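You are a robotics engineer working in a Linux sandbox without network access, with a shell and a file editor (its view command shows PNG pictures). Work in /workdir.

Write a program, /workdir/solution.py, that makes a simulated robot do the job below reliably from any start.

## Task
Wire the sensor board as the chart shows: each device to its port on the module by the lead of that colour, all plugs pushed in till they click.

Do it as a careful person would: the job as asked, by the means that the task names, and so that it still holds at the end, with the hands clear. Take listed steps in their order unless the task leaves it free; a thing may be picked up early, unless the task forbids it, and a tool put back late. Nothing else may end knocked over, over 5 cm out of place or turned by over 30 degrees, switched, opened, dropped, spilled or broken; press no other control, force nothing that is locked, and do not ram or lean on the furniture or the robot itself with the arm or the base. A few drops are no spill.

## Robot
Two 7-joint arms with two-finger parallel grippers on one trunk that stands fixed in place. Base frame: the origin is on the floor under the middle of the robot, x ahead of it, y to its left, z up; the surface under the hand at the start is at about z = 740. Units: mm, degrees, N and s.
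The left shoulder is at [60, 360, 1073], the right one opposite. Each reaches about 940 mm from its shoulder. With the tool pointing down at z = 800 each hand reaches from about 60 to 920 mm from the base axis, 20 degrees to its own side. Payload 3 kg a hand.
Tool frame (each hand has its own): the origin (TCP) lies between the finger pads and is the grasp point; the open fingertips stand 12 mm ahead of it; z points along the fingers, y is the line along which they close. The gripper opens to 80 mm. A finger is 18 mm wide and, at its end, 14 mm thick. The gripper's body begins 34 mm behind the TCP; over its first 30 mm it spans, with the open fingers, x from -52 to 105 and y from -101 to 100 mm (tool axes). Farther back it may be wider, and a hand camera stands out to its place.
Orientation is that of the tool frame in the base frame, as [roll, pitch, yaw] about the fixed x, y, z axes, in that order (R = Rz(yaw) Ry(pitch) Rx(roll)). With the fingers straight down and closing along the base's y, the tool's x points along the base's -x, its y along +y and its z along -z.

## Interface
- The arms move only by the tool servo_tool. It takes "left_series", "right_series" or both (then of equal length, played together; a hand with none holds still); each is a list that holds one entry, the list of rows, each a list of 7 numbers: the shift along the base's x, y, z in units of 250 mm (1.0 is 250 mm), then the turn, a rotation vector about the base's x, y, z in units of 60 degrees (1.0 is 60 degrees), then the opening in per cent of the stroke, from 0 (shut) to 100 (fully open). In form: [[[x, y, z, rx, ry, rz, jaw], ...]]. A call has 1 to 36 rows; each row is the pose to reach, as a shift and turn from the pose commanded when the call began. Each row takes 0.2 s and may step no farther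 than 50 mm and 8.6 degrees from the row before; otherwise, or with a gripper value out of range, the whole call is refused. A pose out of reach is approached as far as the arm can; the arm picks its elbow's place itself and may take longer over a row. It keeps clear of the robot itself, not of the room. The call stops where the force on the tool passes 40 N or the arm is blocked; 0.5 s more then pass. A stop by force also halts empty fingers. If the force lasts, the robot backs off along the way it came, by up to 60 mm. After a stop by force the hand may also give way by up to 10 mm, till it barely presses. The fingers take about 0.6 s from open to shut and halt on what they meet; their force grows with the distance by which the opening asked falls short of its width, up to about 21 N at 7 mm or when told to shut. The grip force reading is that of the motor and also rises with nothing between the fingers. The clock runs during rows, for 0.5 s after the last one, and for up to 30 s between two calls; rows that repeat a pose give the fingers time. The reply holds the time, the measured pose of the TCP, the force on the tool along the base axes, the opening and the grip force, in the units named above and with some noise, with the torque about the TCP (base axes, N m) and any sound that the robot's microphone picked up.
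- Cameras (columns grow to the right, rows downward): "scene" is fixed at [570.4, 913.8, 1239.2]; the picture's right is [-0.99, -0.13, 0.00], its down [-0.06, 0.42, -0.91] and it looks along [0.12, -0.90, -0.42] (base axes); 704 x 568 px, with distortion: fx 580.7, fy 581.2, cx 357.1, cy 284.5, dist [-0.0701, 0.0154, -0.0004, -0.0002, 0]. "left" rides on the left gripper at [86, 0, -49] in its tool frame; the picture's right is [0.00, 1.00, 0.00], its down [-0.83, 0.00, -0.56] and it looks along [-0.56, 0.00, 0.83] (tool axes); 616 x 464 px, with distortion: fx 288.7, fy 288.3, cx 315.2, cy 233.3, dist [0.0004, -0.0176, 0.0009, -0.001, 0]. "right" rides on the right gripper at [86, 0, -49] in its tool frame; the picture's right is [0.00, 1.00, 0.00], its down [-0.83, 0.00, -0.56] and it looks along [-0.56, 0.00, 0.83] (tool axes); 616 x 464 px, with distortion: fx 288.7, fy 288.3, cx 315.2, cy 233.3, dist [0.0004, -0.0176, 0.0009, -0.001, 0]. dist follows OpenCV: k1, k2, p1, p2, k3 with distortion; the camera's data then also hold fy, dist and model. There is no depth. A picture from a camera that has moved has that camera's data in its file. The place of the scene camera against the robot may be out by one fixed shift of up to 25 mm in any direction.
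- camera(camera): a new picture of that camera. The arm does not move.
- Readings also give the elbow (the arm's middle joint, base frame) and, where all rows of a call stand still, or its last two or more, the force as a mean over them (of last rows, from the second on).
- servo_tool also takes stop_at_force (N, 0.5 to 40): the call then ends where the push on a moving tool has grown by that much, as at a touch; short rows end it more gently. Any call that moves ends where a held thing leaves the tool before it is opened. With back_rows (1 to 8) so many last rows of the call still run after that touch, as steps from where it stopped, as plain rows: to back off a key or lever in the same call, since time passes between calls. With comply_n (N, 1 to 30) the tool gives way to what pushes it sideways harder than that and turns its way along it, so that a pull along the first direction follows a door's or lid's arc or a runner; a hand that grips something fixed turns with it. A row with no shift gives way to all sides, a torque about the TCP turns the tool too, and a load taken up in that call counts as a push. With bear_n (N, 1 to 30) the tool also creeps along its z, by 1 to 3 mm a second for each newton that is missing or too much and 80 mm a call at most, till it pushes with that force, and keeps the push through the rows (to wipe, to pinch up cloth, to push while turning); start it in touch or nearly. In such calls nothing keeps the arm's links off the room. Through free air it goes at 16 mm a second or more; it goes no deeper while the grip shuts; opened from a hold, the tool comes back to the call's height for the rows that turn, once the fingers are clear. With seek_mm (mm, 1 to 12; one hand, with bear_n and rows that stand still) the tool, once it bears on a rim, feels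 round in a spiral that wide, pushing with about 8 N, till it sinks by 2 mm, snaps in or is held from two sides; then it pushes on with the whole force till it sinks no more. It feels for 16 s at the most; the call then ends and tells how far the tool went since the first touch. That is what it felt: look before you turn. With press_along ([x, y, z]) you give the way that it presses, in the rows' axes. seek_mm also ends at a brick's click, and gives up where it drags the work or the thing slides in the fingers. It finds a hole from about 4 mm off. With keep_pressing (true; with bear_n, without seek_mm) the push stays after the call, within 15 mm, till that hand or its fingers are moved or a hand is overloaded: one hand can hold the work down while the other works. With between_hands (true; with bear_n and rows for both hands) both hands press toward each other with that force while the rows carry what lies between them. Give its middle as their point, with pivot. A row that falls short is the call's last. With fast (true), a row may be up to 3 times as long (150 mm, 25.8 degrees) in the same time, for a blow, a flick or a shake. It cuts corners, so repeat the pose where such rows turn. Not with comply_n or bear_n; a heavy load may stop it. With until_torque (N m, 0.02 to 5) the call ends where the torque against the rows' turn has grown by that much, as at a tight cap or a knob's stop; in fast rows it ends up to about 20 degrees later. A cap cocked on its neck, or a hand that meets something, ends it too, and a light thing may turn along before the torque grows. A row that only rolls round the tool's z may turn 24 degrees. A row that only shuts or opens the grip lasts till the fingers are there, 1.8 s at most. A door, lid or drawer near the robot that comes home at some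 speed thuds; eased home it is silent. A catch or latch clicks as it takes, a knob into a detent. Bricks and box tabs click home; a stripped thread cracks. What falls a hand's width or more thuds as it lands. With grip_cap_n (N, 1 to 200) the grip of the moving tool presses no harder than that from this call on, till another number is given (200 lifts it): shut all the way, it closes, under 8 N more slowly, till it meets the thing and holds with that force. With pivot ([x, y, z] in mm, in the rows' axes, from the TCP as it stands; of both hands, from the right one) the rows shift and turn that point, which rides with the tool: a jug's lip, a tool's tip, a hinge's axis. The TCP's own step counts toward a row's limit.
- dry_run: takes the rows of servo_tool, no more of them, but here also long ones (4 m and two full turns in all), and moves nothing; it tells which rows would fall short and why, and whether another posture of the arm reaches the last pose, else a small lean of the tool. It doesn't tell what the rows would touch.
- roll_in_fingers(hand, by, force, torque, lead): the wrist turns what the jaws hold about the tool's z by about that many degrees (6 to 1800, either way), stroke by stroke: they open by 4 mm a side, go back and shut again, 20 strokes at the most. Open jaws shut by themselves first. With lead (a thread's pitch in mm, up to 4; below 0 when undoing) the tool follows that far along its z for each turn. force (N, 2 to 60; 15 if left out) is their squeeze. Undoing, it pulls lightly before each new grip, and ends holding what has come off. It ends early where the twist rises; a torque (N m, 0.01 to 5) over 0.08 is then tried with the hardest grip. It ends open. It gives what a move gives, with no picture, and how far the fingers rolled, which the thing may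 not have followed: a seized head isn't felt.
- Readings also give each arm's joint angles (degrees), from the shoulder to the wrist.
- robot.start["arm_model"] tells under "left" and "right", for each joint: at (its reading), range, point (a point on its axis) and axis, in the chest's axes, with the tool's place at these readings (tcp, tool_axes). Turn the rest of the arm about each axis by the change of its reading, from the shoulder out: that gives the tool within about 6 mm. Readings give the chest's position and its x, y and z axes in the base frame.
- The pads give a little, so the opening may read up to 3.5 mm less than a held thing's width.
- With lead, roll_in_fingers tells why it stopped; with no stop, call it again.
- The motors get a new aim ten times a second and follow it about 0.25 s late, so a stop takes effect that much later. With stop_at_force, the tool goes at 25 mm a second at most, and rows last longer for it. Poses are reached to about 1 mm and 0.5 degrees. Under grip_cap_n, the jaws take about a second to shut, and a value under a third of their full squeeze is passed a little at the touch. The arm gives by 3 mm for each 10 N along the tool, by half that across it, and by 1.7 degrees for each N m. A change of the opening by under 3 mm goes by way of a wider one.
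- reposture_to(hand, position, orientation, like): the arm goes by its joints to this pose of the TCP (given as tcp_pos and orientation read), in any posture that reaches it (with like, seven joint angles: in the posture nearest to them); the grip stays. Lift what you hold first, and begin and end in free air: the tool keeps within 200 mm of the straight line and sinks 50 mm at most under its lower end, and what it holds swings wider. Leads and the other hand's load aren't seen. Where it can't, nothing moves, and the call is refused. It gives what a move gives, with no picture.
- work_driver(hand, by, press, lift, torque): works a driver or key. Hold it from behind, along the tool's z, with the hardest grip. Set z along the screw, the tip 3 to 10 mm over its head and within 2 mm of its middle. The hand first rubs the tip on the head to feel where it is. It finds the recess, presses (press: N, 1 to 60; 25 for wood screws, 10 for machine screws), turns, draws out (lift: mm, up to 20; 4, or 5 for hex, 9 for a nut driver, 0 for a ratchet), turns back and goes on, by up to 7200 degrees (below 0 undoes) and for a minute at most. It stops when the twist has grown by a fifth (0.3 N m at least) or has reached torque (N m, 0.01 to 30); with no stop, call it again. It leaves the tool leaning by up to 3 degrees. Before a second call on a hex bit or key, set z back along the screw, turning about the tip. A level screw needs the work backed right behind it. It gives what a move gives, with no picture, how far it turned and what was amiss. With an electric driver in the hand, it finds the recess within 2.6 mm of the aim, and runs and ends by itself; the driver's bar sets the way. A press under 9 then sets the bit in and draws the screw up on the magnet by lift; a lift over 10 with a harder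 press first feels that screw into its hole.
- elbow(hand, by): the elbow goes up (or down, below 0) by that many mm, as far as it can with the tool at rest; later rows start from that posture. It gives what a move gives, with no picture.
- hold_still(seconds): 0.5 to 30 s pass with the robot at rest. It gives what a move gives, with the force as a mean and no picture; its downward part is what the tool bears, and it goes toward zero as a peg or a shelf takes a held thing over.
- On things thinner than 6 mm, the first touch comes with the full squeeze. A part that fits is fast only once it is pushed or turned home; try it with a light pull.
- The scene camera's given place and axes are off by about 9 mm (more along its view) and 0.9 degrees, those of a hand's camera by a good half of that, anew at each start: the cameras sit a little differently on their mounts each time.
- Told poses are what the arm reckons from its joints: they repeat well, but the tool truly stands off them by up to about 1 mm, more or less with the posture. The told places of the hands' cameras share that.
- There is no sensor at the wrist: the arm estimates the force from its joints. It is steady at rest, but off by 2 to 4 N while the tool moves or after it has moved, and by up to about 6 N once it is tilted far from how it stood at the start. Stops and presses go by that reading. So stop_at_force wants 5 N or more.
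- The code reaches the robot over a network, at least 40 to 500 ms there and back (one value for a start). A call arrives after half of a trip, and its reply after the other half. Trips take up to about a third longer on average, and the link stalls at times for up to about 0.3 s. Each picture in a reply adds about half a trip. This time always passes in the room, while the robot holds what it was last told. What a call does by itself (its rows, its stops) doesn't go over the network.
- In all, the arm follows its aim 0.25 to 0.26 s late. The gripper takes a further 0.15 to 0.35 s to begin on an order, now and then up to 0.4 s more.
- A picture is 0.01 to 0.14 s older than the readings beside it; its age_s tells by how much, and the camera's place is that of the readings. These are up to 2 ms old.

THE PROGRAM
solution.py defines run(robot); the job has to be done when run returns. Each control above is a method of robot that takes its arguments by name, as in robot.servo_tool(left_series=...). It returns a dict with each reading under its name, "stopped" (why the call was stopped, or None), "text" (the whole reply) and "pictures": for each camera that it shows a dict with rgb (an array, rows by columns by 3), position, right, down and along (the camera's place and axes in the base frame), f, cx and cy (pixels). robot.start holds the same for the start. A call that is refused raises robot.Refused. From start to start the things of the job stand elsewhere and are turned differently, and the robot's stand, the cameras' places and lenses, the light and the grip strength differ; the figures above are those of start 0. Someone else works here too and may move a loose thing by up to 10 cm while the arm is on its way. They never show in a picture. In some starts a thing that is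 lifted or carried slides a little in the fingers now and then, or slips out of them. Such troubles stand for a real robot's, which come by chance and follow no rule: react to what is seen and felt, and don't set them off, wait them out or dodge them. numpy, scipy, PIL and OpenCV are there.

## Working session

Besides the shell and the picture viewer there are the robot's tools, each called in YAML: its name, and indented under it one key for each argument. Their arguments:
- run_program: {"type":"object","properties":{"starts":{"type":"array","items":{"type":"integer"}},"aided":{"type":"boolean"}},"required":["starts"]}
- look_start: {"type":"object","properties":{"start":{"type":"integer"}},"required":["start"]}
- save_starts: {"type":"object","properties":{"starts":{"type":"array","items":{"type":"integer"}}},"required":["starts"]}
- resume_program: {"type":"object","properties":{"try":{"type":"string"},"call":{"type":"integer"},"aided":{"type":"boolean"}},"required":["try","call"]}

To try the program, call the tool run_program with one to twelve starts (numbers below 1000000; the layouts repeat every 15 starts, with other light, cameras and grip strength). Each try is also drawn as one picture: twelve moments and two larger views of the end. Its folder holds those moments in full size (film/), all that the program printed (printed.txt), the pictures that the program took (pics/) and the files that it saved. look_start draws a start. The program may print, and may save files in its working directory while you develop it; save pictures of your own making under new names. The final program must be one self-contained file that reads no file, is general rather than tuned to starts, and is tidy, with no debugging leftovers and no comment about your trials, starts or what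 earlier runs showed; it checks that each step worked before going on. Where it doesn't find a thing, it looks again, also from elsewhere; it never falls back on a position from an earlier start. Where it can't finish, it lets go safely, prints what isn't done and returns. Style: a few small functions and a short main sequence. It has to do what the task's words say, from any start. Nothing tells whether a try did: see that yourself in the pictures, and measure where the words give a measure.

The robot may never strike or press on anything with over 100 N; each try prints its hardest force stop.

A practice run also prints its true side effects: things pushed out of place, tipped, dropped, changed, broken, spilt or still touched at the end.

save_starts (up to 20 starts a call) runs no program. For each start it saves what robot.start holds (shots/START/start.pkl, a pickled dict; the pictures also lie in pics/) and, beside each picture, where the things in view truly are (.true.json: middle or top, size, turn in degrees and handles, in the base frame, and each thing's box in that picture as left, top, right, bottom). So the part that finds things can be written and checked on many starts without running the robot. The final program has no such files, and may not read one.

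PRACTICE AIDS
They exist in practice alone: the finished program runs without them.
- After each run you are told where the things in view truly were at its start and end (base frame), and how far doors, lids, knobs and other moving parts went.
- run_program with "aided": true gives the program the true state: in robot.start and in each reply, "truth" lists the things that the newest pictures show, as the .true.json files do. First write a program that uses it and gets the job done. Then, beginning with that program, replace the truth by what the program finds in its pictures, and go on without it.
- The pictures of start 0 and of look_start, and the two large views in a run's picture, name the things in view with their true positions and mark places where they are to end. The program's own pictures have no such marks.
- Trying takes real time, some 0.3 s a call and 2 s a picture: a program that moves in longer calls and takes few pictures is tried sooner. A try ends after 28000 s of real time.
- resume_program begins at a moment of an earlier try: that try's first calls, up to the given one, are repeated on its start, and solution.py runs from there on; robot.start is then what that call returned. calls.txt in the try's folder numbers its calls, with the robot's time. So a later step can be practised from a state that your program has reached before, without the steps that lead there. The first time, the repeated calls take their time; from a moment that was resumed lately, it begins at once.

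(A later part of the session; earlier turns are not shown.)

```bash
cd /workdir; cat dev/p3_hand.py; cat dev/p4_plan.py
```

```text
# ---------------------------------------------------------------- the hands

TILT = 32.0       # lean of the fingers toward a held plug's nose; the camera then looks straight down
SAFE = 165.0      # height at which a hand clears the board and the leads
REACH = 775.0     # from shoulder to wrist
CAMERA, SIGHT = np.array([86, 0, -49]), np.array([-0.56, 0, 0.83])      # in the tool frame
POSTURE = {"left": [-98, 22, 105, 148, -80, 21, -106],     # elbows a little out: the wrists then stay
           "right": [-55, 22, 83, 138, -78, 33, -95]}      # clear of their limits and the arms of the room
HAND = np.vstack([block.reshape(-1, 3) for block in (      # points on a hand, in its tool frame
    grid([-26, 0, 26], np.linspace(-100, 100, 21), [-34]), grid([-32, 32], np.linspace(-100, 100, 11), [-55, -95]),
    grid([-52], [-20, 0, 20], [-46]), grid([-9, 9], [-14, 0, 14], np.arange(12, -20, -3)),
    grid([0], [-14, 0, 14], [0])[:, None] + [(74, 0, -57), (98, 0, -41), (115, 0, -66)])])


def tool_axes(heading, tilt):
    """Fingers pointing down and leaning by `tilt` toward `heading`, with the camera on that side."""
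    angles = np.stack(np.broadcast_arrays(-tilt, heading), -1)
    return Rotation.from_euler("yz", angles, degrees=True).as_matrix() @ np.diag([1.0, -1.0, -1.0])


def touch_height(tilt):
    """Height of the tool's origin when the fingertips touch the bench."""
    return 12 * np.cos(np.radians(tilt)) + 9 * np.sin(np.radians(abs(tilt)))


class Hand:
    """One arm with its gripper and camera, commanded in the board's frame."""

    def __init__(self, robot, name):
        self.robot, self.name, self.side = robot, name, 1 if name == "left" else -1
        self.origin, self.frame = np.array([760.0, 0.0, 740.0]), np.eye(3)
        self.mount, self.opening, self.reply = np.zeros(6), 80.0, robot.start

    @property
    def position(self):
        return (np.array(self.reply[self.name + "_tcp_pos"]) - self.origin) @ self.frame

    @property
    def axes(self):
        return self.frame.T @ Rotation.from_euler("xyz", self.reply[self.name + "_orientation"], degrees=True).as_matrix()

    @property
    def heading(self):
        return self.unwrap(np.degrees(np.arctan2(self.axes[0, 1], -self.axes[1, 1])))

    @property
    def tilt(self):
        return np.degrees(np.arcsin(self.axes[2, 0]))

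    @property
    def gap(self):
        return self.reply[self.name + "_finger_gap"]

    @property
    def has_plug(self):
        return self.opening == 0 and 11 < self.gap < 16

    @property
    def has_lead(self):
        return self.opening == 0 and 0.8 < self.gap < 16

    def unwrap(self, heading):
        """The same heading within the half turn to either side of this hand's outward direction."""
        return wrap(heading - 90 * self.side) + 90 * self.side

    def reaches(self, positions, headings, tilt):
        shoulder = (np.array([60, 360 * self.side, 1073]) - self.origin) @ self.frame
        wrists = positions - 211 * tool_axes(headings, tilt)[..., 2]
        return (np.linalg.norm(wrists - shoulder, axis=-1) < REACH) & (abs(wrap(headings - 85 * self.side)) < 112)

    def rows(self, position, heading, tilt, count):
        start, goal = np.array([self.heading, self.tilt]), np.array([heading, tilt])
        rows = []
        for share in np.arange(1, count + 1) / count:
            turn = Rotation.from_matrix(tool_axes(*(start + share * (goal - start))) @ self.axes.T).as_rotvec(degrees=True)
            rows.append([*self.frame @ (position - self.position) * share / 250, *self.frame @ turn / 60, self.opening / 0.8])
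        return np.array(rows).tolist()

    def steps(self, position, heading, tilt, pace):
        turn = np.hypot(heading - self.heading, tilt - self.tilt)
        return int(min(36, 1 + max(np.linalg.norm(position - self.position) / pace, turn / 7)))

    def servo(self, rows, **options):
        self.reply = self.robot.servo_tool(**{self.name + "_series": [rows]}, **options)
        return not self.reply["stopped"]

    def move(self, position, heading=None, tilt=TILT, pace=40, **options):
        """Go straight to a pose, `pace` mm to the row; True if the hand got there."""
        pose = np.array(position, float), self.heading if heading is None else heading, tilt
        self.servo(self.rows(*pose, self.steps(*pose, pace)), **options)
        return np.linalg.norm(self.position - position) < 4

    def stay(self, count=1, **options):
        return self.servo([[0.0] * 6 + [self.opening / 0.8]] * count, **options)

    def grip(self, opening):
        self.opening = opening
        self.stay()

    def look(self):
        picture = self.robot.camera(camera=self.name)["pictures"][self.name]
        return View(picture, self.origin, self.frame, self.mount)

    def look_at(self, point, heading, tilt, distance):
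        """A picture with the point in its middle."""
        self.move(point - tool_axes(heading, tilt) @ (CAMERA + distance * SIGHT), heading, tilt)
        return self.look()

    def rise(self):
        if self.position[2] < SAFE - 5:
            self.move([*self.position[:2], SAFE], tilt=self.tilt)

    def station(self, out):
        """A place high over the bench's front, `out` from the board's middle on this hand's side."""
        return np.array([-215, 80 + self.side * out, 235])

    def tidy_posture(self):
        """Bring the arm back to its usual posture, with the hand where it is."""
        if abs(np.array(self.reply[self.name + "_joint angles"]) - POSTURE[self.name]).max() > 12:
            self.reply = self.robot.reposture_to(hand=self.name, position=self.reply[self.name + "_tcp_pos"],
                                                 orientation=self.reply[self.name + "_orientation"], like=POSTURE[self.name])
            log('  repost', self.name, np.round(self.reply[self.name + "_joint angles"]), self.reply['t']); _C[0] += 1  # DEBUG

    def park(self):
        self.rise()
        aside = self.station(315 - 15 * self.side)
        if np.linalg.norm(self.position - aside) > 10:
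            self.move(aside, 0)


def move_both(hands, poses, pace=25):
    """Move the hands together, each to its (position, heading, tilt)."""
    moves = [(hand, np.array(position, float), *turn) for hand, (position, *turn) in zip(hands, poses)]
    count = max(hand.steps(*pose, pace) for hand, *pose in moves)
    reply = hands[0].robot.servo_tool(**{hand.name + "_series": [hand.rows(*pose, count)] for hand, *pose in moves})
    for hand in hands:
        hand.reply = reply


def settle_frame(hands, sockets):
    """Put the hands' frame on the row of sockets and return the sockets in that frame."""
    skew, face = np.polyfit(sockets[:, 1], sockets[:, 0], 1)
    shift = np.array([face, 0, sockets[0, 2] - SOCKET_HEIGHT])
    turn = Rotation.from_euler("z", -np.arctan(skew)).as_matrix()
    for hand in hands:
        hand.origin, hand.frame = hand.origin + hand.frame @ shift, hand.frame @ turn
    return (sockets - shift) @ turn


def survey(hands):
    """Find the sockets, calibrate both hand cameras on them and read the chart."""
    shots = []
    for hand in hands[::-1]:
        side, mine = hand.side, []
        y = 70 + 160 * side
        for x, shift, z, turn, tilt in ((-160, 0, 190, 0, -10), (-60, 0, 190, 0, 10), (-80, 0, 110, 0, -25),
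                                        (-90, -90, 120, 40, -15), (-90, 90, 120, -40, -15)):
            hand.move([x, y + side * shift, z], side * (180 + turn), tilt)
            mine.append((hand, hand.look()))
        hand.move([-160, y, 180], side * 90, 20)
        hand.move([-180, y, 130], 0, 38)
        mine.insert(3, (hand, hand.look()))
        fit_row(mine, [hand])
        shots += mine
        if side < 0:
            hand.move([-180, -300, 220], 0)
    sockets = settle_frame(hands, fit_row(shots, hands))
    left = hands[0]
    left.move([0, 130, 350], 180, -42)
    colours = read_chart(left.look(), sockets)
    return Board(sockets, colours)


def overview(hands):
    """A picture from each hand, together covering the bench in front of the board."""
    for hand in hands:
        hand.rise()
    move_both(hands, [(hand.station(180), 0, TILT) for hand in hands], pace=40)
    for hand in hands:
        hand.tidy_posture()
    return [hand.look() for hand in hands]


# ---------------------------------------------------------------- choosing the next step

SPAN = 465.0      # between the middles of a straight lead's plugs
DROP = 427.0      # from a hand that holds one plug down to the middle of the other, hanging free
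JAWS = 22.0       # opening with which the fingers come down on a plug or a cable

End = namedtuple("End", "colour plug path hidden")      # the path starts at this end, `hidden` short of its plug
Rake = namedtuple("Rake", "hand colour point behind tilt goal_x")
Hold = namedtuple("Hold", "hand colour point heading on_plug drop")


def loop_height(x):
    """About how high a lead stands over the bench once it is plugged in."""
    return np.interp(x, [-220, -60], [15, SOCKET_HEIGHT])


def outward(path):
    """Heading of a path, at each of its points, toward its start."""
    ahead = ndimage.gaussian_filter1d(path, 4, axis=0, order=1, mode="nearest")
    return np.degrees(np.arctan2(-ahead[:, 1], -ahead[:, 0]))


def patch(point, heading, along, across):
    """Points laid out along and across a heading."""
    u, v = (a.reshape(-1, 1) for a in np.meshgrid(along, across))
    return point + u * toward(heading) + v * toward(heading + 90)


def distance(points, lines):
    """Distance over the bench from each point to the nearest of the lines."""
    return cKDTree(np.vstack([np.full((1, 3), 1e4), *lines])[:, :2]).query(points[..., :2])[0]


def cheapest(options):
    """The step with the least cost among (cost, step) pairs."""
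    return min(options, key=lambda option: option[0], default=(0, None))[1]


class Scene:
    """The leads as they lie at one moment, and what the hands can do with them."""

    def __init__(self, hands, board, views):
        self.hands, self.board = hands, board
        self.plan = Plan(views, board.boxes(), board.low, board.high, 4.0)
        raised = Plan(views, board.solids, board.low, board.high, loop_height)
        self.loops, self.ends, self.outlines = [], [], {}
        for colour in COLOURS:
            tails = [board.sockets[k] + [-46, 0, 0] for k in board.pair(colour) if k in board.filled]
            if tails:
                self.loops.append(raised.trace(colour, *tails))
            else:
                self.add_loose(colour)

    def add_loose(self, colour):
        """Find a lead on the bench: its two ends, and points that cover it for a cable's radius around each."""
        plugs = self.plan.plugs(colour)[:2]
        known = [plug.middle for plug in plugs]
        if not known:
            blobs, count = ndimage.label(self.plan.masks[colour])
            if not count:
                return
            cells = self.plan.points[blobs == np.bincount(blobs.ravel())[1:].argmax() + 1]
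            known = [self.plan.trace(colour, cells[len(cells) // 2])[-1]]
        path = self.plan.trace(colour, *known)
        hidden = max(SPAN - 2 * len(path), 0) / max(2 - len(plugs), 1)
        for plug, line in zip(plugs + [None, None], (path, path[::-1])):
            self.ends.append(End(colour, plug, line, 0 if plug else hidden))
        self.outlines[colour] = np.vstack([path] + [patch(*plug, np.arange(-24, 27, 3), (-5, 0, 5)) for plug in plugs])

    def covered(self, colour):
        """How many other loose leads lie over a lead: where two cross, the lower one's colour is broken."""
        def broken(one, by):
            cells, near = self.plan.cells(self.outlines[one]), distance(self.outlines[one], [self.outlines[by]]) < 4
            return (~self.plan.masks[one][cells] & self.plan.masks[by][cells] & near).sum()
        return sum(broken(colour, other) > broken(other, colour) for other in self.outlines if other != colour)

    def room(self, colour, points):
        """Free space between the points and the nearest other lead."""
        loose = [outline for other, outline in self.outlines.items() if other != colour]
        return min(distance(points, loose).min() - 2.5, distance(points, self.loops).min() - 5)

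    def clear(self, hand, point, heading, tilt, margin=2.5):
        """Whether the hand can stand with its fingertips on the bench at this point."""
        position = point * [1, 1, 0] + touch_height(tilt) * UP
        on_bench = (point[:2] > self.board.low + [10, 20]).all() and point[1] < self.board.high[1] - 15
        return on_bench and hand.reaches(position, heading, tilt) \
            and box_distance(self.board.boxes(), position + HAND @ tool_axes(heading, tilt).T).min() > margin

    def bother(self, hand, point):
        """A cost for reaching over to the other hand's side, and for a spot that has been tried before."""
        over = max(hand.side * (60 - point[1]), 0)
        tried = sum(np.linalg.norm(point[:2] - spot[:2]) < 15 for spot in self.board.tried)
        return over * (1 + over / 50) + 150 * tried

    def holds(self, end):
        """The ways, with their costs, to take a lead at this end: by the plug, or else by the cable."""
        headings = outward(end.path)
        spots = [(end.path[k], headings[k], end.hidden + 2 * k) for k in range(6, len(end.path) - 6, 3)]
        spots = [spot for spot in spots if 44 <= spot[2] <= 115] + ([(*end.plug, 0)] if end.plug else [])
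        for (point, heading, run), hand in product(spots, self.hands):
            grip, tilt = (point, 0) if run else (point - 9 * toward(heading), TILT)
            room = self.room(end.colour, patch(grip + (run == 0) * 2 * toward(heading), heading,
                                               np.arange(-10, 11, 5), np.linspace(-1, 1, 13) * (JAWS / 2 + 14)))
            if room > 0 and grip[0] < -55 and self.clear(hand, grip, heading, tilt):
                cost = (200 + run / 3) * (run > 0) + 12 * max(7 - room, 0) + self.bother(hand, point)
                yield cost, Hold(hand, end.colour, point, hand.unwrap(heading), run == 0, SPAN - run if run else DROP)

    def track(self, point, length):
        """Points from this one toward the robot, as far as a finger can go without straining a wired loop."""
        track = point + np.arange(0, length, 4)[:, None] * [-1, 0, 0]
        for loop in self.loops:
            taut = np.linalg.norm(track[:, None, :2] - loop[[0, -1], :2], axis=-1).sum(-1) > SPAN - 100
            track = track[np.cumsum((np.cumsum(distance(track, [loop]) < 20) > 0) & taut) == 0]
        return track

    def rakes(self, end, goal_x):
        """The ways, with their costs, to draw an end toward the robot with a fingertip set behind it."""
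        own = self.outlines[end.colour]
        others = [outline for colour, outline in self.outlines.items() if colour != end.colour]
        for k in range(0, min(len(end.path), 120), 3):
            point = end.path[k]
            track = self.track(point, max(point[0] - goal_x, 30))
            if len(track) < 5 or track[-1, 0] < self.board.low[0] + 40:
                continue
            edge = own[(abs(own[:, 1] - point[1]) < 15) & (abs(own[:, 0] - point[0]) < 30), 0].max() + 9 * (k < 20)
            cost = abs(end.hidden + 2 * k - 55) + 2 * max(track[-1, 0] - goal_x, 0) + len(track) \
                + 80 * sum((distance(track, [line]) < 14).any() for line in others) \
                + 40 * sum((distance(track, [line]) < 20).any() for line in self.loops)
            for hand, tilt, behind in product(self.hands, (TILT, 45), (11, 8, 6)):
                tip = np.array([edge + behind, point[1], 0])
                if self.clear(hand, tip - [2, 0, 0], 0, tilt, 0.7):
                    tight = 25 * max(4 - self.room(end.colour, patch(tip, 0, (0, 3), np.arange(-14, 15, 4))), 0)
                    yield (cost + tight + 2 * (tilt - TILT) + 8 * (11 - behind) + self.bother(hand, point),
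                           Rake(hand, end.colour, point, tip[0] - point[0], tilt, track[-1, 0] + edge - point[0] + 6))

    def next_step(self):
        """A Rake, a Hold, or None if nothing can be done.

        Leads that lie close to the board are raked out first, as seated plugs would bar the way to them.
        Then the hindmost lead that can be taken goes first, unless it lies under another.
        """
        depth = {colour: np.percentile(outline[:, 0], 20) for colour, outline in self.outlines.items()}
        under = {colour: 250 * self.covered(colour) for colour in self.outlines}
        return cheapest((cost + 2 * depth[end.colour], rake) for end in self.ends if depth[end.colour] > -62
                        for cost, rake in self.rakes(end, -90) if cost < 600) \
            or cheapest((cost + under[end.colour] - depth[end.colour] / 2, hold) for end in self.ends
                        for cost, hold in self.holds(end) if cost < 500) \
            or cheapest((cost + under[end.colour] + depth[end.colour], rake) for end in self.ends
                        for cost, rake in self.rakes(end, -170))
```

```bash
cd /workdir; cat dev/p5_act.py; cat dev/dbg.py dev/off.py
```

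```text
# ---------------------------------------------------------------- doing it

GRIP = 9.0        # from a held plug's middle back to the tool's origin ...
SAG = 8.4         # ... and from its axis up to the tool's origin
SEATED = -17.0    # x of the middle of a plug that has clicked in
HANG = 150.0      # height at which a hanging plug is caught


def look_closely(hand, board, point, heading, height):
    """A plan of the surroundings of a point, from straight above it."""
    hand.rise()
    hand.move([*(point - 45 * toward(heading))[:2], SAFE], heading)
    low, high = np.maximum(point[:2] - 65, board.low), np.minimum(point[:2] + 65, board.high)
    return Plan([hand.look()], board.boxes(), low, high, height)


def find_plug(hand, board, colour, point, heading):
    """The plug that was seen at this point, as it lies now; None if it has gone."""
    plugs = look_closely(hand, board, point, heading, PLUG_RADIUS).plugs(colour)
    return next((plug for plug in plugs if np.linalg.norm(plug.middle - point) < 9), None)


def find_cable(hand, board, colour, point, heading):
    """The cable's middle and its heading near this point; None if it has gone."""
    plan = look_closely(hand, board, point, heading, 2.5)
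    cells = plan.points[plan.masks[colour] & (np.linalg.norm(plan.points - point, axis=-1) < 13)]
    if len(cells) > 30:
        along = np.linalg.svd(cells - cells.mean(0), full_matrices=False)[2][0]
        return Plug(cells.mean(0), heading + wrap(2 * (np.degrees(np.arctan2(along[1], along[0])) - heading)) / 2)


def touch_bench(hand, tilt):
    """Lower the fingers onto the bench; False if something else is under them."""
    low = touch_height(tilt)
    spot = [*hand.position[:2], low - 4]
    for _ in range(2):
        hand.move(spot, tilt=tilt, pace=1.5, stop_at_force=6)
        if hand.position[2] < low + 2.2:
            return hand.move(hand.position + 0.7 * UP, tilt=tilt)
    return False


def rake(board, step):
    """Set the shut fingers behind a lead and draw it toward the robot."""
    hand, point, tilt = step.hand, step.point, step.tilt
    hand.opening = 0.0
    cable = find_cable(hand, board, step.colour, point, 0)
    if cable is None:
        return
    x, y, low = cable.middle[0] + step.behind - 2, point[1], touch_height(tilt)
    back = np.clip(x + 52, 0, 22)
    if all(hand.move([x - back, y, z], 0, tilt) for z in (120, low + 22)):
        hand.move([x, y, low + np.clip(-8 - x, 1, 17)], 0, tilt, pace=3, stop_at_force=6)
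        touch_bench(hand, tilt)
        hand.move([step.goal_x - 2, y, hand.position[2] + 0.5], 0, TILT, pace=5, stop_at_force=8)
        hand.move(hand.position + [np.clip(-70 - hand.position[0], -15, 12), 0, 25], pace=10)


def take(board, step):
    """Close the fingers on a plug or a cable that lies on the bench."""
    hand, tilt = step.hand, TILT * step.on_plug
    hand.opening = JAWS
    found = (find_plug if step.on_plug else find_cable)(hand, board, step.colour, step.point, step.heading)
    if found is None:
        return
    point, heading = found.middle - GRIP * step.on_plug * toward(found.heading), hand.unwrap(found.heading)
    if all(hand.move([*point[:2], z], heading, tilt) for z in (SAFE, touch_height(tilt) + 18)) and touch_bench(hand, tilt):
        hand.grip(0)
        if not (hand.has_plug if step.on_plug else hand.has_lead and hand.gap < 6.5):
            hand.grip(JAWS)


def let_go(hand):
    """Open the fingers and take the hand out of the way."""
    if hand.has_lead:
        hand.grip(28)
        hand.move(hand.position + [-15, 0, 80], tilt=hand.tilt)
    hand.park()


def hoist(hand, drop):
    """Pull a held lead out from under the others and let it hang; returns about where its lower plug is."""
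    spot = np.array([-140, 20 + 250 * hand.side, 0])
    if hand.position[2] < 185:
        hand.move([*hand.position[:2], 190], tilt=hand.tilt, pace=15)
    # The plug's nose rests on the bench for a moment and then leaves it slowly, which stops its swing.
    for height, pace in ((HANG, 12), (10, 15), (46, 1.5), (HANG, 15)):
        if hand.has_lead:
            hand.move(spot + (drop + height) * UP, 90 * hand.side, pace=pace)
    return spot + [0, -hand.side * (68 if hand.has_plug else 36), HANG]


def level(holder, catcher, drop):
    """Bring the hands side by side from one over the other, with the lead slack between them."""
    side = holder.side
    middle = np.array([-160, 20 + 100 * side, HANG])
    move_both([holder, catcher], [(middle + drop * np.array([0, 0.3 * side, 0.62]), 90 * side, TILT),
                                  (middle - drop * np.array([0, 0.3 * side, 0]), -90 * side, -30)], pace=20)
    move_both([holder, catcher], [(middle + [0, 0.39 * drop * hand.side - 60 * side, 60], 10 * hand.side, TILT)
                                  for hand in (holder, catcher)], pace=20)


def catch(holder, catcher, colour, drop):
    """Hang a lead from one hand, take its lower plug with the other and bring the hands level."""
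    heading, tilt = 90 * catcher.side, TILT - 90
    guess = hoist(holder, drop)
    if not holder.has_lead:
        return
    catcher.opening = 50.0
    views = [catcher.look_at(guess, heading + turn, lean, away)
             for turn, lean, away in ((30, -20, 240), (-30, -20, 240), (0, tilt, 190))]
    keep('c', (colour, guess, [_pack(v) for v in views]))  # DEBUG
    middle = hanging_plug(views, colour, guess)
    if middle is None:
        return
    if all(catcher.move(middle + GRIP * UP + back * toward(heading), heading, tilt, pace=15) for back in (50, SAG)):
        catcher.grip(0)
    if catcher.has_plug:
        level(holder, catcher, drop)
    else:
        catcher.grip(50)
        catcher.move(catcher.position + 90 * toward(heading), tilt=tilt)


def put_down(hand):
    """Lay a hanging lead along the bench."""
    hand.move([-160, 60 + 80 * hand.side, 470], 90 * hand.side, pace=15)
    hand.move([-160, 60 + 370 * hand.side, 45], pace=15)


def plug_in(hand, socket):
    """Push the held plug into a socket; True once it has clicked."""
    hand.move(socket + [-100, 0, 70], 0, pace=25)
    in_hand(hand)  # DEBUG
    for lift in (0, -3, 3):
        if not hand.has_plug or not hand.move(socket + [-57, 0, SAG + lift], 0, pace=15):
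            break
        hand.move(socket + [-44, 0, SAG + lift], 0, pace=4, stop_at_force=8)
        hand.stay(4, bear_n=15, seek_mm=5, press_along=[1, 0, 0])
        if "snap" in hand.reply["text"].partition("heard")[2]:
            return True
    hand.move(socket + [-80, 0, SAG], 0, pace=8)
    return False


def plug_both(hands, board, colour):
    """Plug in the two held ends of a lead, the one farther from the board's middle first."""
    jobs = sorted(zip(hands, board.pair(colour)), key=lambda job: -abs(board.sockets[job[1], 1] - board.sockets[:, 1].mean()))
    (first, k), (second, _) = jobs
    y = board.sockets[k, 1]
    move_both([first, second], [([-180, y, 170], 0, TILT), ([-180, y + 280 * second.side, 170], 10 * second.side, TILT)])
    for hand, k in jobs:
        clicked = all(hand.has_plug or j in board.filled for hand, j in jobs) and plug_in(hand, board.sockets[k])
        if not clicked:
            break
        board.filled[k] = 0
        let_go(hand)
    if hand.has_plug and all(other.has_plug for other in hands):
        let_go(hand)


def wire(hands, board, colour, drop):
    """With a lead in one hand, get a plug into each hand and plug both in; a plug that is lost is caught again."""
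    for _ in range(4):
        catcher, holder = sorted(hands, key=lambda hand: (hand.has_plug, hand.has_lead))
        if not holder.has_lead or any(k in board.filled for k in board.pair(colour)):
            break
        let_go(catcher)
        catch(holder, catcher, colour, DROP if holder.has_plug else drop)
        if holder.has_plug and catcher.has_plug:
            plug_both(hands, board, colour)
    for hand in sorted(hands, key=lambda hand: hand.has_lead):
        if hand.has_lead and hand.position[2] > 300:
            put_down(hand)
        let_go(hand)


def mend(hands, board, k):
    """Take a plug out of its socket, and plug it in again or, if its other end is loose, wire the whole lead anew."""
    pair = board.pair(board.colours[k])
    hand = hands[pair.index(k)]
    hands[1 - pair.index(k)].park()
    hand.opening = 28.0
    grip = board.sockets[k] + [SEATED - GRIP - max(board.filled.pop(k) - 2, 0), 0, SAG]
    if hand.move(grip + [-15, 0, 90], 0) and hand.move(grip, pace=5, stop_at_force=8):
        hand.grip(0)
    hand.move(hand.position + [-40, 0, 0], pace=5)
    if not any(j in board.filled for j in pair):
        wire(hands, board, board.colours[k], DROP)
    elif plug_in(hand, board.sockets[k]):
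        board.filled[k] = 0
    let_go(hand)


def work(hands, board):
    """Look, take one step and look again, until a look shows every plug in its socket."""
    for _ in range(30):
        views = overview(hands)
        board.inspect(views)
        inspected(hands, board, views)  # DEBUG
        if board.faulty() is not None:
            mend(hands, board, board.faulty())
            continue
        if len(board.filled) == len(board.sockets):
            return
        step = Scene(hands, board, views).next_step()
        if step is None:
            raise Stuck("no loose lead can be reached")
        board.tried.append(step.point)
        hands[1 - hands.index(step.hand)].park()
        if isinstance(step, Rake):
            rake(board, step)
        else:
            take(board, step)
            wire(hands, board, step.colour, step.drop)
    raise Stuck("too many attempts failed")


def run(robot):
    hands = [Hand(robot, "left"), Hand(robot, "right")]
    board = survey(hands)
    board.find_edges(overview(hands))
    try:
        work(hands, board)
    except Stuck as reason:
        print("not done:", reason, sorted(set(range(10)) - set(board.filled)))
_F=[];_N=[0]
def log(*a):
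    if not _F:_F.append(open('log.txt','w'))
    print(*a,file=_F[0],flush=True)
def save(im,tag):
    Image.fromarray(im).save('d%02d_%s.jpg'%(_N[0],tag),quality=88)
_servo=Hand.servo
def _heard(r):return ' '.join(l for l in r['text'].split('\n') if l.startswith('heard'))[:50]
def _why(r):return (r['stopped'] or '').split('): ')[-1][:44]
def _logged(self,rows,**o):
    goal=self.position+np.array(rows[-1][:3])@self.frame*250
    ok=_servo(self,rows,**o);r=self.reply;n=self.name;_C[0]+=1
    err=np.linalg.norm(goal-self.position)
    log('  %d %s'%(_C[0],n[0]),self.position,'h%.0f'%self.heading,'E%.1f'%err,'F',np.round(r[n+'_force']).astype(int),'g%.1f'%self.gap,'q',np.round(r[n+'_joint angles']).astype(int),_why(r),_heard(r),'FAR' if err>4 and ok else '','ELBOW%d'%r['left_elbow'][1] if r['left_elbow'][1]>610 else '')
    return ok
Hand.servo=_logged;_C=[0]
_look=Hand.look
def _looked(self):
    _C[0]+=1;return _look(self)
Hand.look=_looked
_both=move_both
def move_both(hands,poses,pace=25,**k):
    _both(hands,poses,pace);r=hands[0].reply;ok=not r['stopped'];_C[0]+=1
    errs=[np.linalg.norm(h.position-p[0]) for h,p in zip(hands,poses)]
    log('  %d both'%_C[0],*[str(h.position)+' h%.0f E%.1f g%.1f F%s'%(h.heading,e,h.gap,np.round(r[h.name+'_force']).astype(int)) for h,e in zip(hands,errs)],_why(r),_heard(r),'FAR' if max(errs)>4 and ok else '','ELBOW%d'%r['left_elbow'][1] if r['left_elbow'][1]>610 else '')
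def _pack(v):
    d=dict(v.__dict__);d['rgb']=cv2.imencode('.png',v.rgb.astype(np.uint8))[1];return d
def inspected(hands,board,views):
    _N[0]+=1
    pickle.dump((dict(board.__dict__),[(h.origin,h.frame,h.mount) for h in hands],[_pack(v) for v in views]),open('s%02d.pkl'%_N[0],'wb'))
    log('LOOK',_N[0],'call',_C[0],' '.join('%d:%.0f/%.1f'%(k,board.filled.get(k,99),f) for k,f in sorted(getattr(board,'fits',{}).items())))
    if board.faulty() is not None or len(board.filled)==10:
        t='mend %s'%board.faulty() if board.faulty() is not None else 'DONE t%.0f'%hands[0].reply['t'];log('STEP',_N[0],t)
        im=np.ascontiguousarray(photo(Plan(views,[((900,0,0),(901,1,1))],board.low,board.high,loop_height)));cv2.putText(im,'%d %s'%(_N[0],t),(4,im.shape[0]-6),0,.5,(255,255,255),1);save(im,'step')
_next=Scene.next_step
def _stepped(self):
    s=_next(self);t=describe(s)
    log('STEP',_N[0],'call',_C[0],'t%.0f'%max(h.reply['t'] for h in self.hands),t);save(paint(self,s,'%d %s'%(_N[0],t)),'step');return s
Scene.next_step=_stepped
def keep(tag,data):pickle.dump(data,open('%s%02d_%03d.pkl'%(tag,_N[0],_C[0]),'wb'))
def in_hand(hand):
    v=hand.look();keep('h',(_pack(v),hand.position,hand.axes,hand.name))
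import pickle,glob,json,time,types
for f in('p1_see','p2_map','p3_hand','p4_plan','vis'):exec(compile(open(f'/workdir/dev/{f}.py').read(),f,'exec'))
def survey_log(s):
    return pickle.load(open(glob.glob(f'/workdir/runs/00[78]_start{s}/log.pkl')[0],'rb'))
def fake_hands(O):
    hs=[Hand(types.SimpleNamespace(start={}),n) for n in('left','right')]
    for h in hs:h.origin=O
    return hs
def load_layout(s):
    S,ml,mr=pickle.load(open('/workdir/dev/cal.pkl','rb'))[s];O=np.array([S[:,0].mean(),0,S[0,2]-SOCKET_HEIGHT])
    board=Board(S-O,'yellow green purple green yellow orange purple black orange black'.split())
    views=[View(r['pictures'][c],O,np.eye(3),ml if c=='left' else mr) for t,c,r in survey_log(s) if t=='home']
    return fake_hands(O),board,views
def sheet(ims,out,cols=2,scale=1.0):
    h=max(i.shape[0] for i in ims);w=max(i.shape[1] for i in ims);rows=-(-len(ims)//cols)
    M=np.zeros((rows*(h+3),cols*(w+3),3),np.uint8)
    for k,i in enumerate(ims):M[k//cols*(h+3):k//cols*(h+3)+i.shape[0],k%cols*(w+3):k%cols*(w+3)+i.shape[1]]=i
    Image.fromarray(cv2.resize(M,None,fx=scale,fy=scale,interpolation=cv2.INTER_AREA)).save(out)
def _unpack(d):
    v=View.__new__(View);v.__dict__.update(d);v.rgb=cv2.imdecode(d['rgb'],1).astype(np.float32);return v
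def load_step(run,n):
    b,hs,vs=pickle.load(open(glob.glob(f'/workdir/runs/{run}/s{n:02d}.pkl')[0],'rb'))
    board=Board.__new__(Board);board.__dict__.update(b);hands=fake_hands(hs[0][0])
    for h,(o,f,m) in zip(hands,hs):h.origin,h.frame,h.mount=o,f,m
    return hands,board,[_unpack(v) for v in vs]
```

```bash
cd /workdir; cat dev/vis.py dev/t23.py dev/t24.py dev/kin.py lg.py ln.sh; ls runs | tail -8; ls runs/018_start0 | head -80; nproc
```

```text
# ---- development only
import pickle, time, io
from PIL import Image
np.set_printoptions(precision=1,suppress=True,linewidth=220)
PAL={'yellow':(255,230,0),'orange':(255,120,0),'green':(0,190,0),'purple':(170,0,220),'black':(0,0,0),'metal':(255,255,255)}
def photo(plan):
    return np.nan_to_num(plan.ratio*130*BENCH_TINT).clip(0,255).astype(np.uint8)[::-1,::-1]
def paint(scene,step=None,text=''):
    plan=scene.plan;im=np.nan_to_num(plan.ratio*130*BENCH_TINT).clip(0,255).astype(np.uint8)
    px=lambda p:(int(round(p[1]-plan.points[0,0,1])),int(round(p[0]-plan.points[0,0,0])))
    for l in scene.loops:
        for p in l[::4]:cv2.circle(im,px(p),1,(255,255,255),-1)
    for e in scene.ends:
        for p in e.path[::6]:cv2.circle(im,px(p),0,(255,255,255),-1)
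        if e.plug:cv2.arrowedLine(im,px(e.plug.middle-28*toward(e.plug.heading)),px(e.plug.middle+34*toward(e.plug.heading)),(0,255,0),1,tipLength=.15)
        else:cv2.circle(im,px(e.path[0]),6,(255,0,0),1)
    s=step
    if isinstance(s,Rake):cv2.line(im,px(s.point+[s.behind,-14,0]),px(s.point+[s.behind,14,0]),(0,255,255),2);cv2.arrowedLine(im,px(s.point),px([s.goal_x,s.point[1]]),(0,255,255),1)
    if isinstance(s,Hold):cv2.line(im,px(s.point-25*toward(s.heading+90)),px(s.point+25*toward(s.heading+90)),(255,0,255),3)
    im=np.ascontiguousarray(im[::-1,::-1]);cv2.putText(im,text,(4,im.shape[0]-6),0,.5,(255,255,255),1)
    return im
def describe(s):
    if isinstance(s,Rake):return 'rake %s %s (%d,%d) +%d t%d to %d'%(s.hand.name[0],s.colour,*s.point[:2],s.behind,s.tilt,s.goal_x)
    if isinstance(s,Hold):return 'hold %s %s %s (%d,%d) h%d d%d'%(s.hand.name[0],s.colour,'plug' if s.on_plug else 'cable',*s.point[:2],s.heading,s.drop)
    return 'none'
def log(*a):print(*a)
exec(open('dev/off.py').read())
import sys
def strips(f):
    c,g,vs=pickle.load(open(f,'rb'));o=[]
    for d in vs:
        v=_unpack(d);e=(g-v.position)*[1,1,0];e/=np.linalg.norm(e);a=np.cross(UP,e)
        P=g+np.arange(60,-50,-.75)[:,None,None]*UP+np.arange(-24,24,.75)[None,:,None]*a
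        im=np.nan_to_num(v.sample(P)).astype(np.uint8).copy();cv2.circle(im,(32,80),1,(255,0,0),-1);o.append(im)
    im=np.hstack(o);cv2.putText(im,f.split('start')[1].replace('.pkl',''),(1,140),0,.4,(255,255,255),1);return im
if __name__=='__main__':
    fs=sum((sorted(glob.glob('runs/'+p)) for p in sys.argv[1:]),[])
    sheet([strips(f) for f in fs],'v/a.png',8,1)
import sys;sys.path.insert(0,'dev')
from kin import *
def axes(h,t):return Ro.from_euler('yz',[-t,h],degrees=True).as_matrix()@np.diag([1.,-1,-1])
O=np.array([765,0,740.])
def follow(K,q,poses):
    marg=99;el=0;err=0
    for a,b in zip(poses,poses[1:]):
        a,b=np.array(a,float),np.array(b,float);n=int(2+max(np.linalg.norm((b-a)[:3])/25,abs(b-a)[3:].max()/6))
        for s in np.linspace(0,1,n)[1:]:
            p=a+s*(b-a);q,e=K.ik(O+p[:3],axes(*p[3:]),q,8);err=max(err,e);marg=min(marg,(q-K.lim[:,0]).min(),(K.lim[:,1]-q).min());el=max(el,K.fk(q)[2][3][1])
    return q,marg,el,err
def ins(y):return [[-180,y,170,0,32],[-100,y,119,0,32],[-25,y,57,0,32]]
K=Kin('left');s=1
def jobs(home,park):
    lev_h=[[-160,248,415,90,32],[-160,226,210,10,32]];lev_c=[[-160,48,150,90,-30],[-160,146,210,10,32]]
    out=[]
    for y in(375,231,66):
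        for p,h in(([-200,340],90),([-110,200],60),([-180,420],120)):
            out.append([home,[*p,165,h,32],[*p,15,h,32],[*p,190,h,32],[-140,270,577,90,32]]+lev_h+ins(y))
        out.append([home,park,[-170,-80,220,150,-20],[-110,-80,220,70,-20],[-140,-153,157,90,-58]]+lev_c+ins(y))
    for y in(350,200,70):out.append([home,[-80,y,165,0,32],[-20,y,15,0,45],[-170,y,15,0,32],[-170,y,165,0,32],home])
    out.append([home,park,home])
    return out
if __name__=='__main__':
  for home,park in (([-215,260,235,0,32],[-215,380,235,0,32]),([-215,260,235,0,32],[-200,440,235,90,32]),([-190,260,265,0,32],[-190,440,235,90,32])):
    M=K.manifold(O+home[:3],axes(0,32),[-98,22,105,148,-80,21,-106])
    for want in(6,10,14,18,22):
        q=min((q for q in M if q[1]>0 and q[2]>0),key=lambda q:abs(q[1]-want))
        R=[follow(K,q,j) for j in jobs(home,park)]
        print(home[0],park[3],q,'flips',sum(r[0][1]<0 for r in R),'margin',np.array([r[1] for r in R]).astype(int),'elbow %d'%max(r[2] for r in R),'q6',np.array([r[0][5] for r in R[:12:4]]))
import numpy as np,pickle
from scipy.spatial.transform import Rotation as Ro
from scipy.optimize import least_squares
np.set_printoptions(precision=0,suppress=True,linewidth=200)
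st=pickle.load(open('/workdir/shots/0/start.pkl','rb'))
def rot(yaw=0,tilt=0,roll=0):
    return (Ro.from_euler('z',yaw,degrees=True)*Ro.from_euler('x',roll,degrees=True)*Ro.from_euler('y',-tilt,degrees=True)).as_matrix()@np.diag([-1.,1,-1])
class Kin:
    def __init__(s,h):
        m=st['arm_model'][h];s.at=np.array(m['at']);s.pt=np.array(m['point'])+[0,0,1073];s.ax=np.array(m['axis']);s.ax/=np.linalg.norm(s.ax,axis=1)[:,None]
        s.tcp=np.array(m['tcp'])+[0,0,1073];s.R0=np.array(m['tool_axes']).T;s.lim=np.array(m['range'])
    def fk(s,q):
        Rs=Ro.from_rotvec(s.ax*np.radians(q-s.at)[:,None]).as_matrix()
        R=np.eye(3);t=np.zeros(3);P=[];A=[]
        for i in range(7):
            P.append(R@s.pt[i]+t);A.append(R@s.ax[i])
            t=t+R@(s.pt[i]-Rs[i]@s.pt[i]);R=R@Rs[i]
        p=R@s.tcp+t;P=np.array(P);A=np.array(A)
        return p,R@s.R0,P,np.r_[np.cross(A,p-P).T,A.T*300]
    def ik(s,p,R,q,it=60,clip=True):
        q=np.array(q,float)
        for _ in range(it):
            pp,RR,P,J=s.fk(q);e=np.r_[p-pp,Ro.from_matrix(R@RR.T).as_rotvec()*300]
            if np.linalg.norm(e)<.05:break
            d=np.degrees(J.T@np.linalg.solve(J@J.T+100*np.eye(6),e));q+=d*min(1,15/abs(d).max())
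            if clip:q=np.clip(q,s.lim[:,0],s.lim[:,1])
        return q,np.linalg.norm(e)
    def manifold(s,p,R,q0):
        q0,e=s.ik(p,R,q0,200);out=[q0]
        for sg in (1,-1):
            q=q0;n0=None
            for k in range(60):
                n=np.linalg.svd(s.fk(q)[3])[2][-1]
                n=n*(sg*np.sign(n[0]) if n0 is None else np.sign(n@n0));n0=n
                q,e=s.ik(p,R,q+8*n,clip=False)
                if (q<s.lim[:,0]).any() or (q>s.lim[:,1]).any():break
                out=out+[q] if sg>0 else [q]+out
        return out
if __name__=='__main__':
    K=Kin('left')
    print(K.fk(np.array([-143.9, -59.6, 129.5, 95.0, -90.8, -32.8, 118.7]))[:2])
    for p,R in [([560,331,756],rot(90,30)),([725,301,799],rot(0,30)),([725,64,799],rot(0,30)),([560,331,756],rot(90,18))]:
        print(p)
        for q in K.manifold(np.array(p),R,[8,30,-4,120,0,10,0])[::3]:
            f=K.fk(q);print('  ',q,f[2][3],'smin %.0f'%np.linalg.svd(f[3])[1][-1])
import sys,re,glob
# compact story of a run: steps, catches, insertions, sounds
for R in sorted(glob.glob('/workdir/runs/'+sys.argv[1])):
    out=R.split('/')[-1]
    for l in open(R+'/log.txt'):
        w=l.split()
        if l.startswith('STEP'):
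            t=re.sub(r'call \d+ t\d+ ','',l[5:].strip());out+='\n'+re.sub(r' (h-?\d+ d\d+|\+\d+ t\d+.*)$','',t)+':'
            continue
        if l.startswith('LOOK'):continue
        if w[0]=='hanging':
            n=[float(x) for x in re.findall(r'-?\d+\.\d*',l)];f=n[3:6];m=n[6:9]
            out+=' C' if sum(f)/3>60 and max(b-a for a,b in zip(f,m))<20 else ' c(%d,%d)'%(sum(f)/3,max(b-a for a,b in zip(f,m)));continue
        if w[0]=='NOTE':out+=' ['+' '.join(w[1:])+']';continue
        if w[0]=='repost':continue
        h=l.partition('heard:')[2]
        for s,t in(('snap','+'),('pop','POP'),('thud','THUD')):
            if s in h:out+=' '+t+(w[0] if t!='+' else '')
        if 'snap' not in h and ('sank' in l or 'spiral' in l or 'felt' in l):out+=' x'+w[0]
        for s in('FAR','passed','blocked','left the','ELBOW'):
            if s in l:out+=' %s%s%s'%(s.replace(' the',''),w[0],w[1][0])
    print(out)
awk -v a=$2 -v b=$3 '$1+0>=a && $1+0<=b' /workdir/runs/$1/log.txt | sed -E 's/  +/ /g; s/the force on the tool changed by as much as/touch/; s/it sank and bears again, or is held from two/sank/' | cut -c1-${4:-140}
016_start0
016_start2
017_start0
017_start2
018_start0
018_start1
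018_start3
018_start6
c03_084.pkl
c03_095.pkl
c03_106.pkl
c03_117.pkl
c04_163.pkl
c05_210.pkl
c07_271.pkl
c07_304.pkl
c07_337.pkl
c07_368.pkl
c08_415.pkl
c08_426.pkl
c08_444.pkl
c08_477.pkl
c09_526.pkl
c09_537.pkl
c09_548.pkl
c09_559.pkl
c10_590.pkl
c10_601.pkl
c10_612.pkl
c10_623.pkl
c11_654.pkl
c21_816.pkl
c21_834.pkl
c21_845.pkl
c21_878.pkl
calls.txt
d01_step.jpg
d02_step.jpg
d03_step.jpg
d04_step.jpg
d05_step.jpg
d06_step.jpg
d07_step.jpg
d08_step.jpg
d09_step.jpg
d10_step.jpg
d11_step.jpg
d12_step.jpg
d13_step.jpg
d14_step.jpg
d15_step.jpg
d16_step.jpg
d17_step.jpg
d18_step.jpg
d19_step.jpg
d20_step.jpg
d21_step.jpg
d22_step.jpg
film
film.png
h03_125.pkl
h03_134.pkl
h04_171.pkl
h04_180.pkl
h05_218.pkl
h05_227.pkl
h07_279.pkl
h07_312.pkl
h07_345.pkl
h07_376.pkl
h08_452.pkl
h08_485.pkl
h11_662.pkl
h11_674.pkl
h21_853.pkl
h21_886.pkl
h21_901.pkl
log.txt
pics
printed.txt
s01.pkl
s02.pkl
s03.pkl
s04.pkl
s05.pkl
s06.pkl
s07.pkl
s08.pkl
2
```

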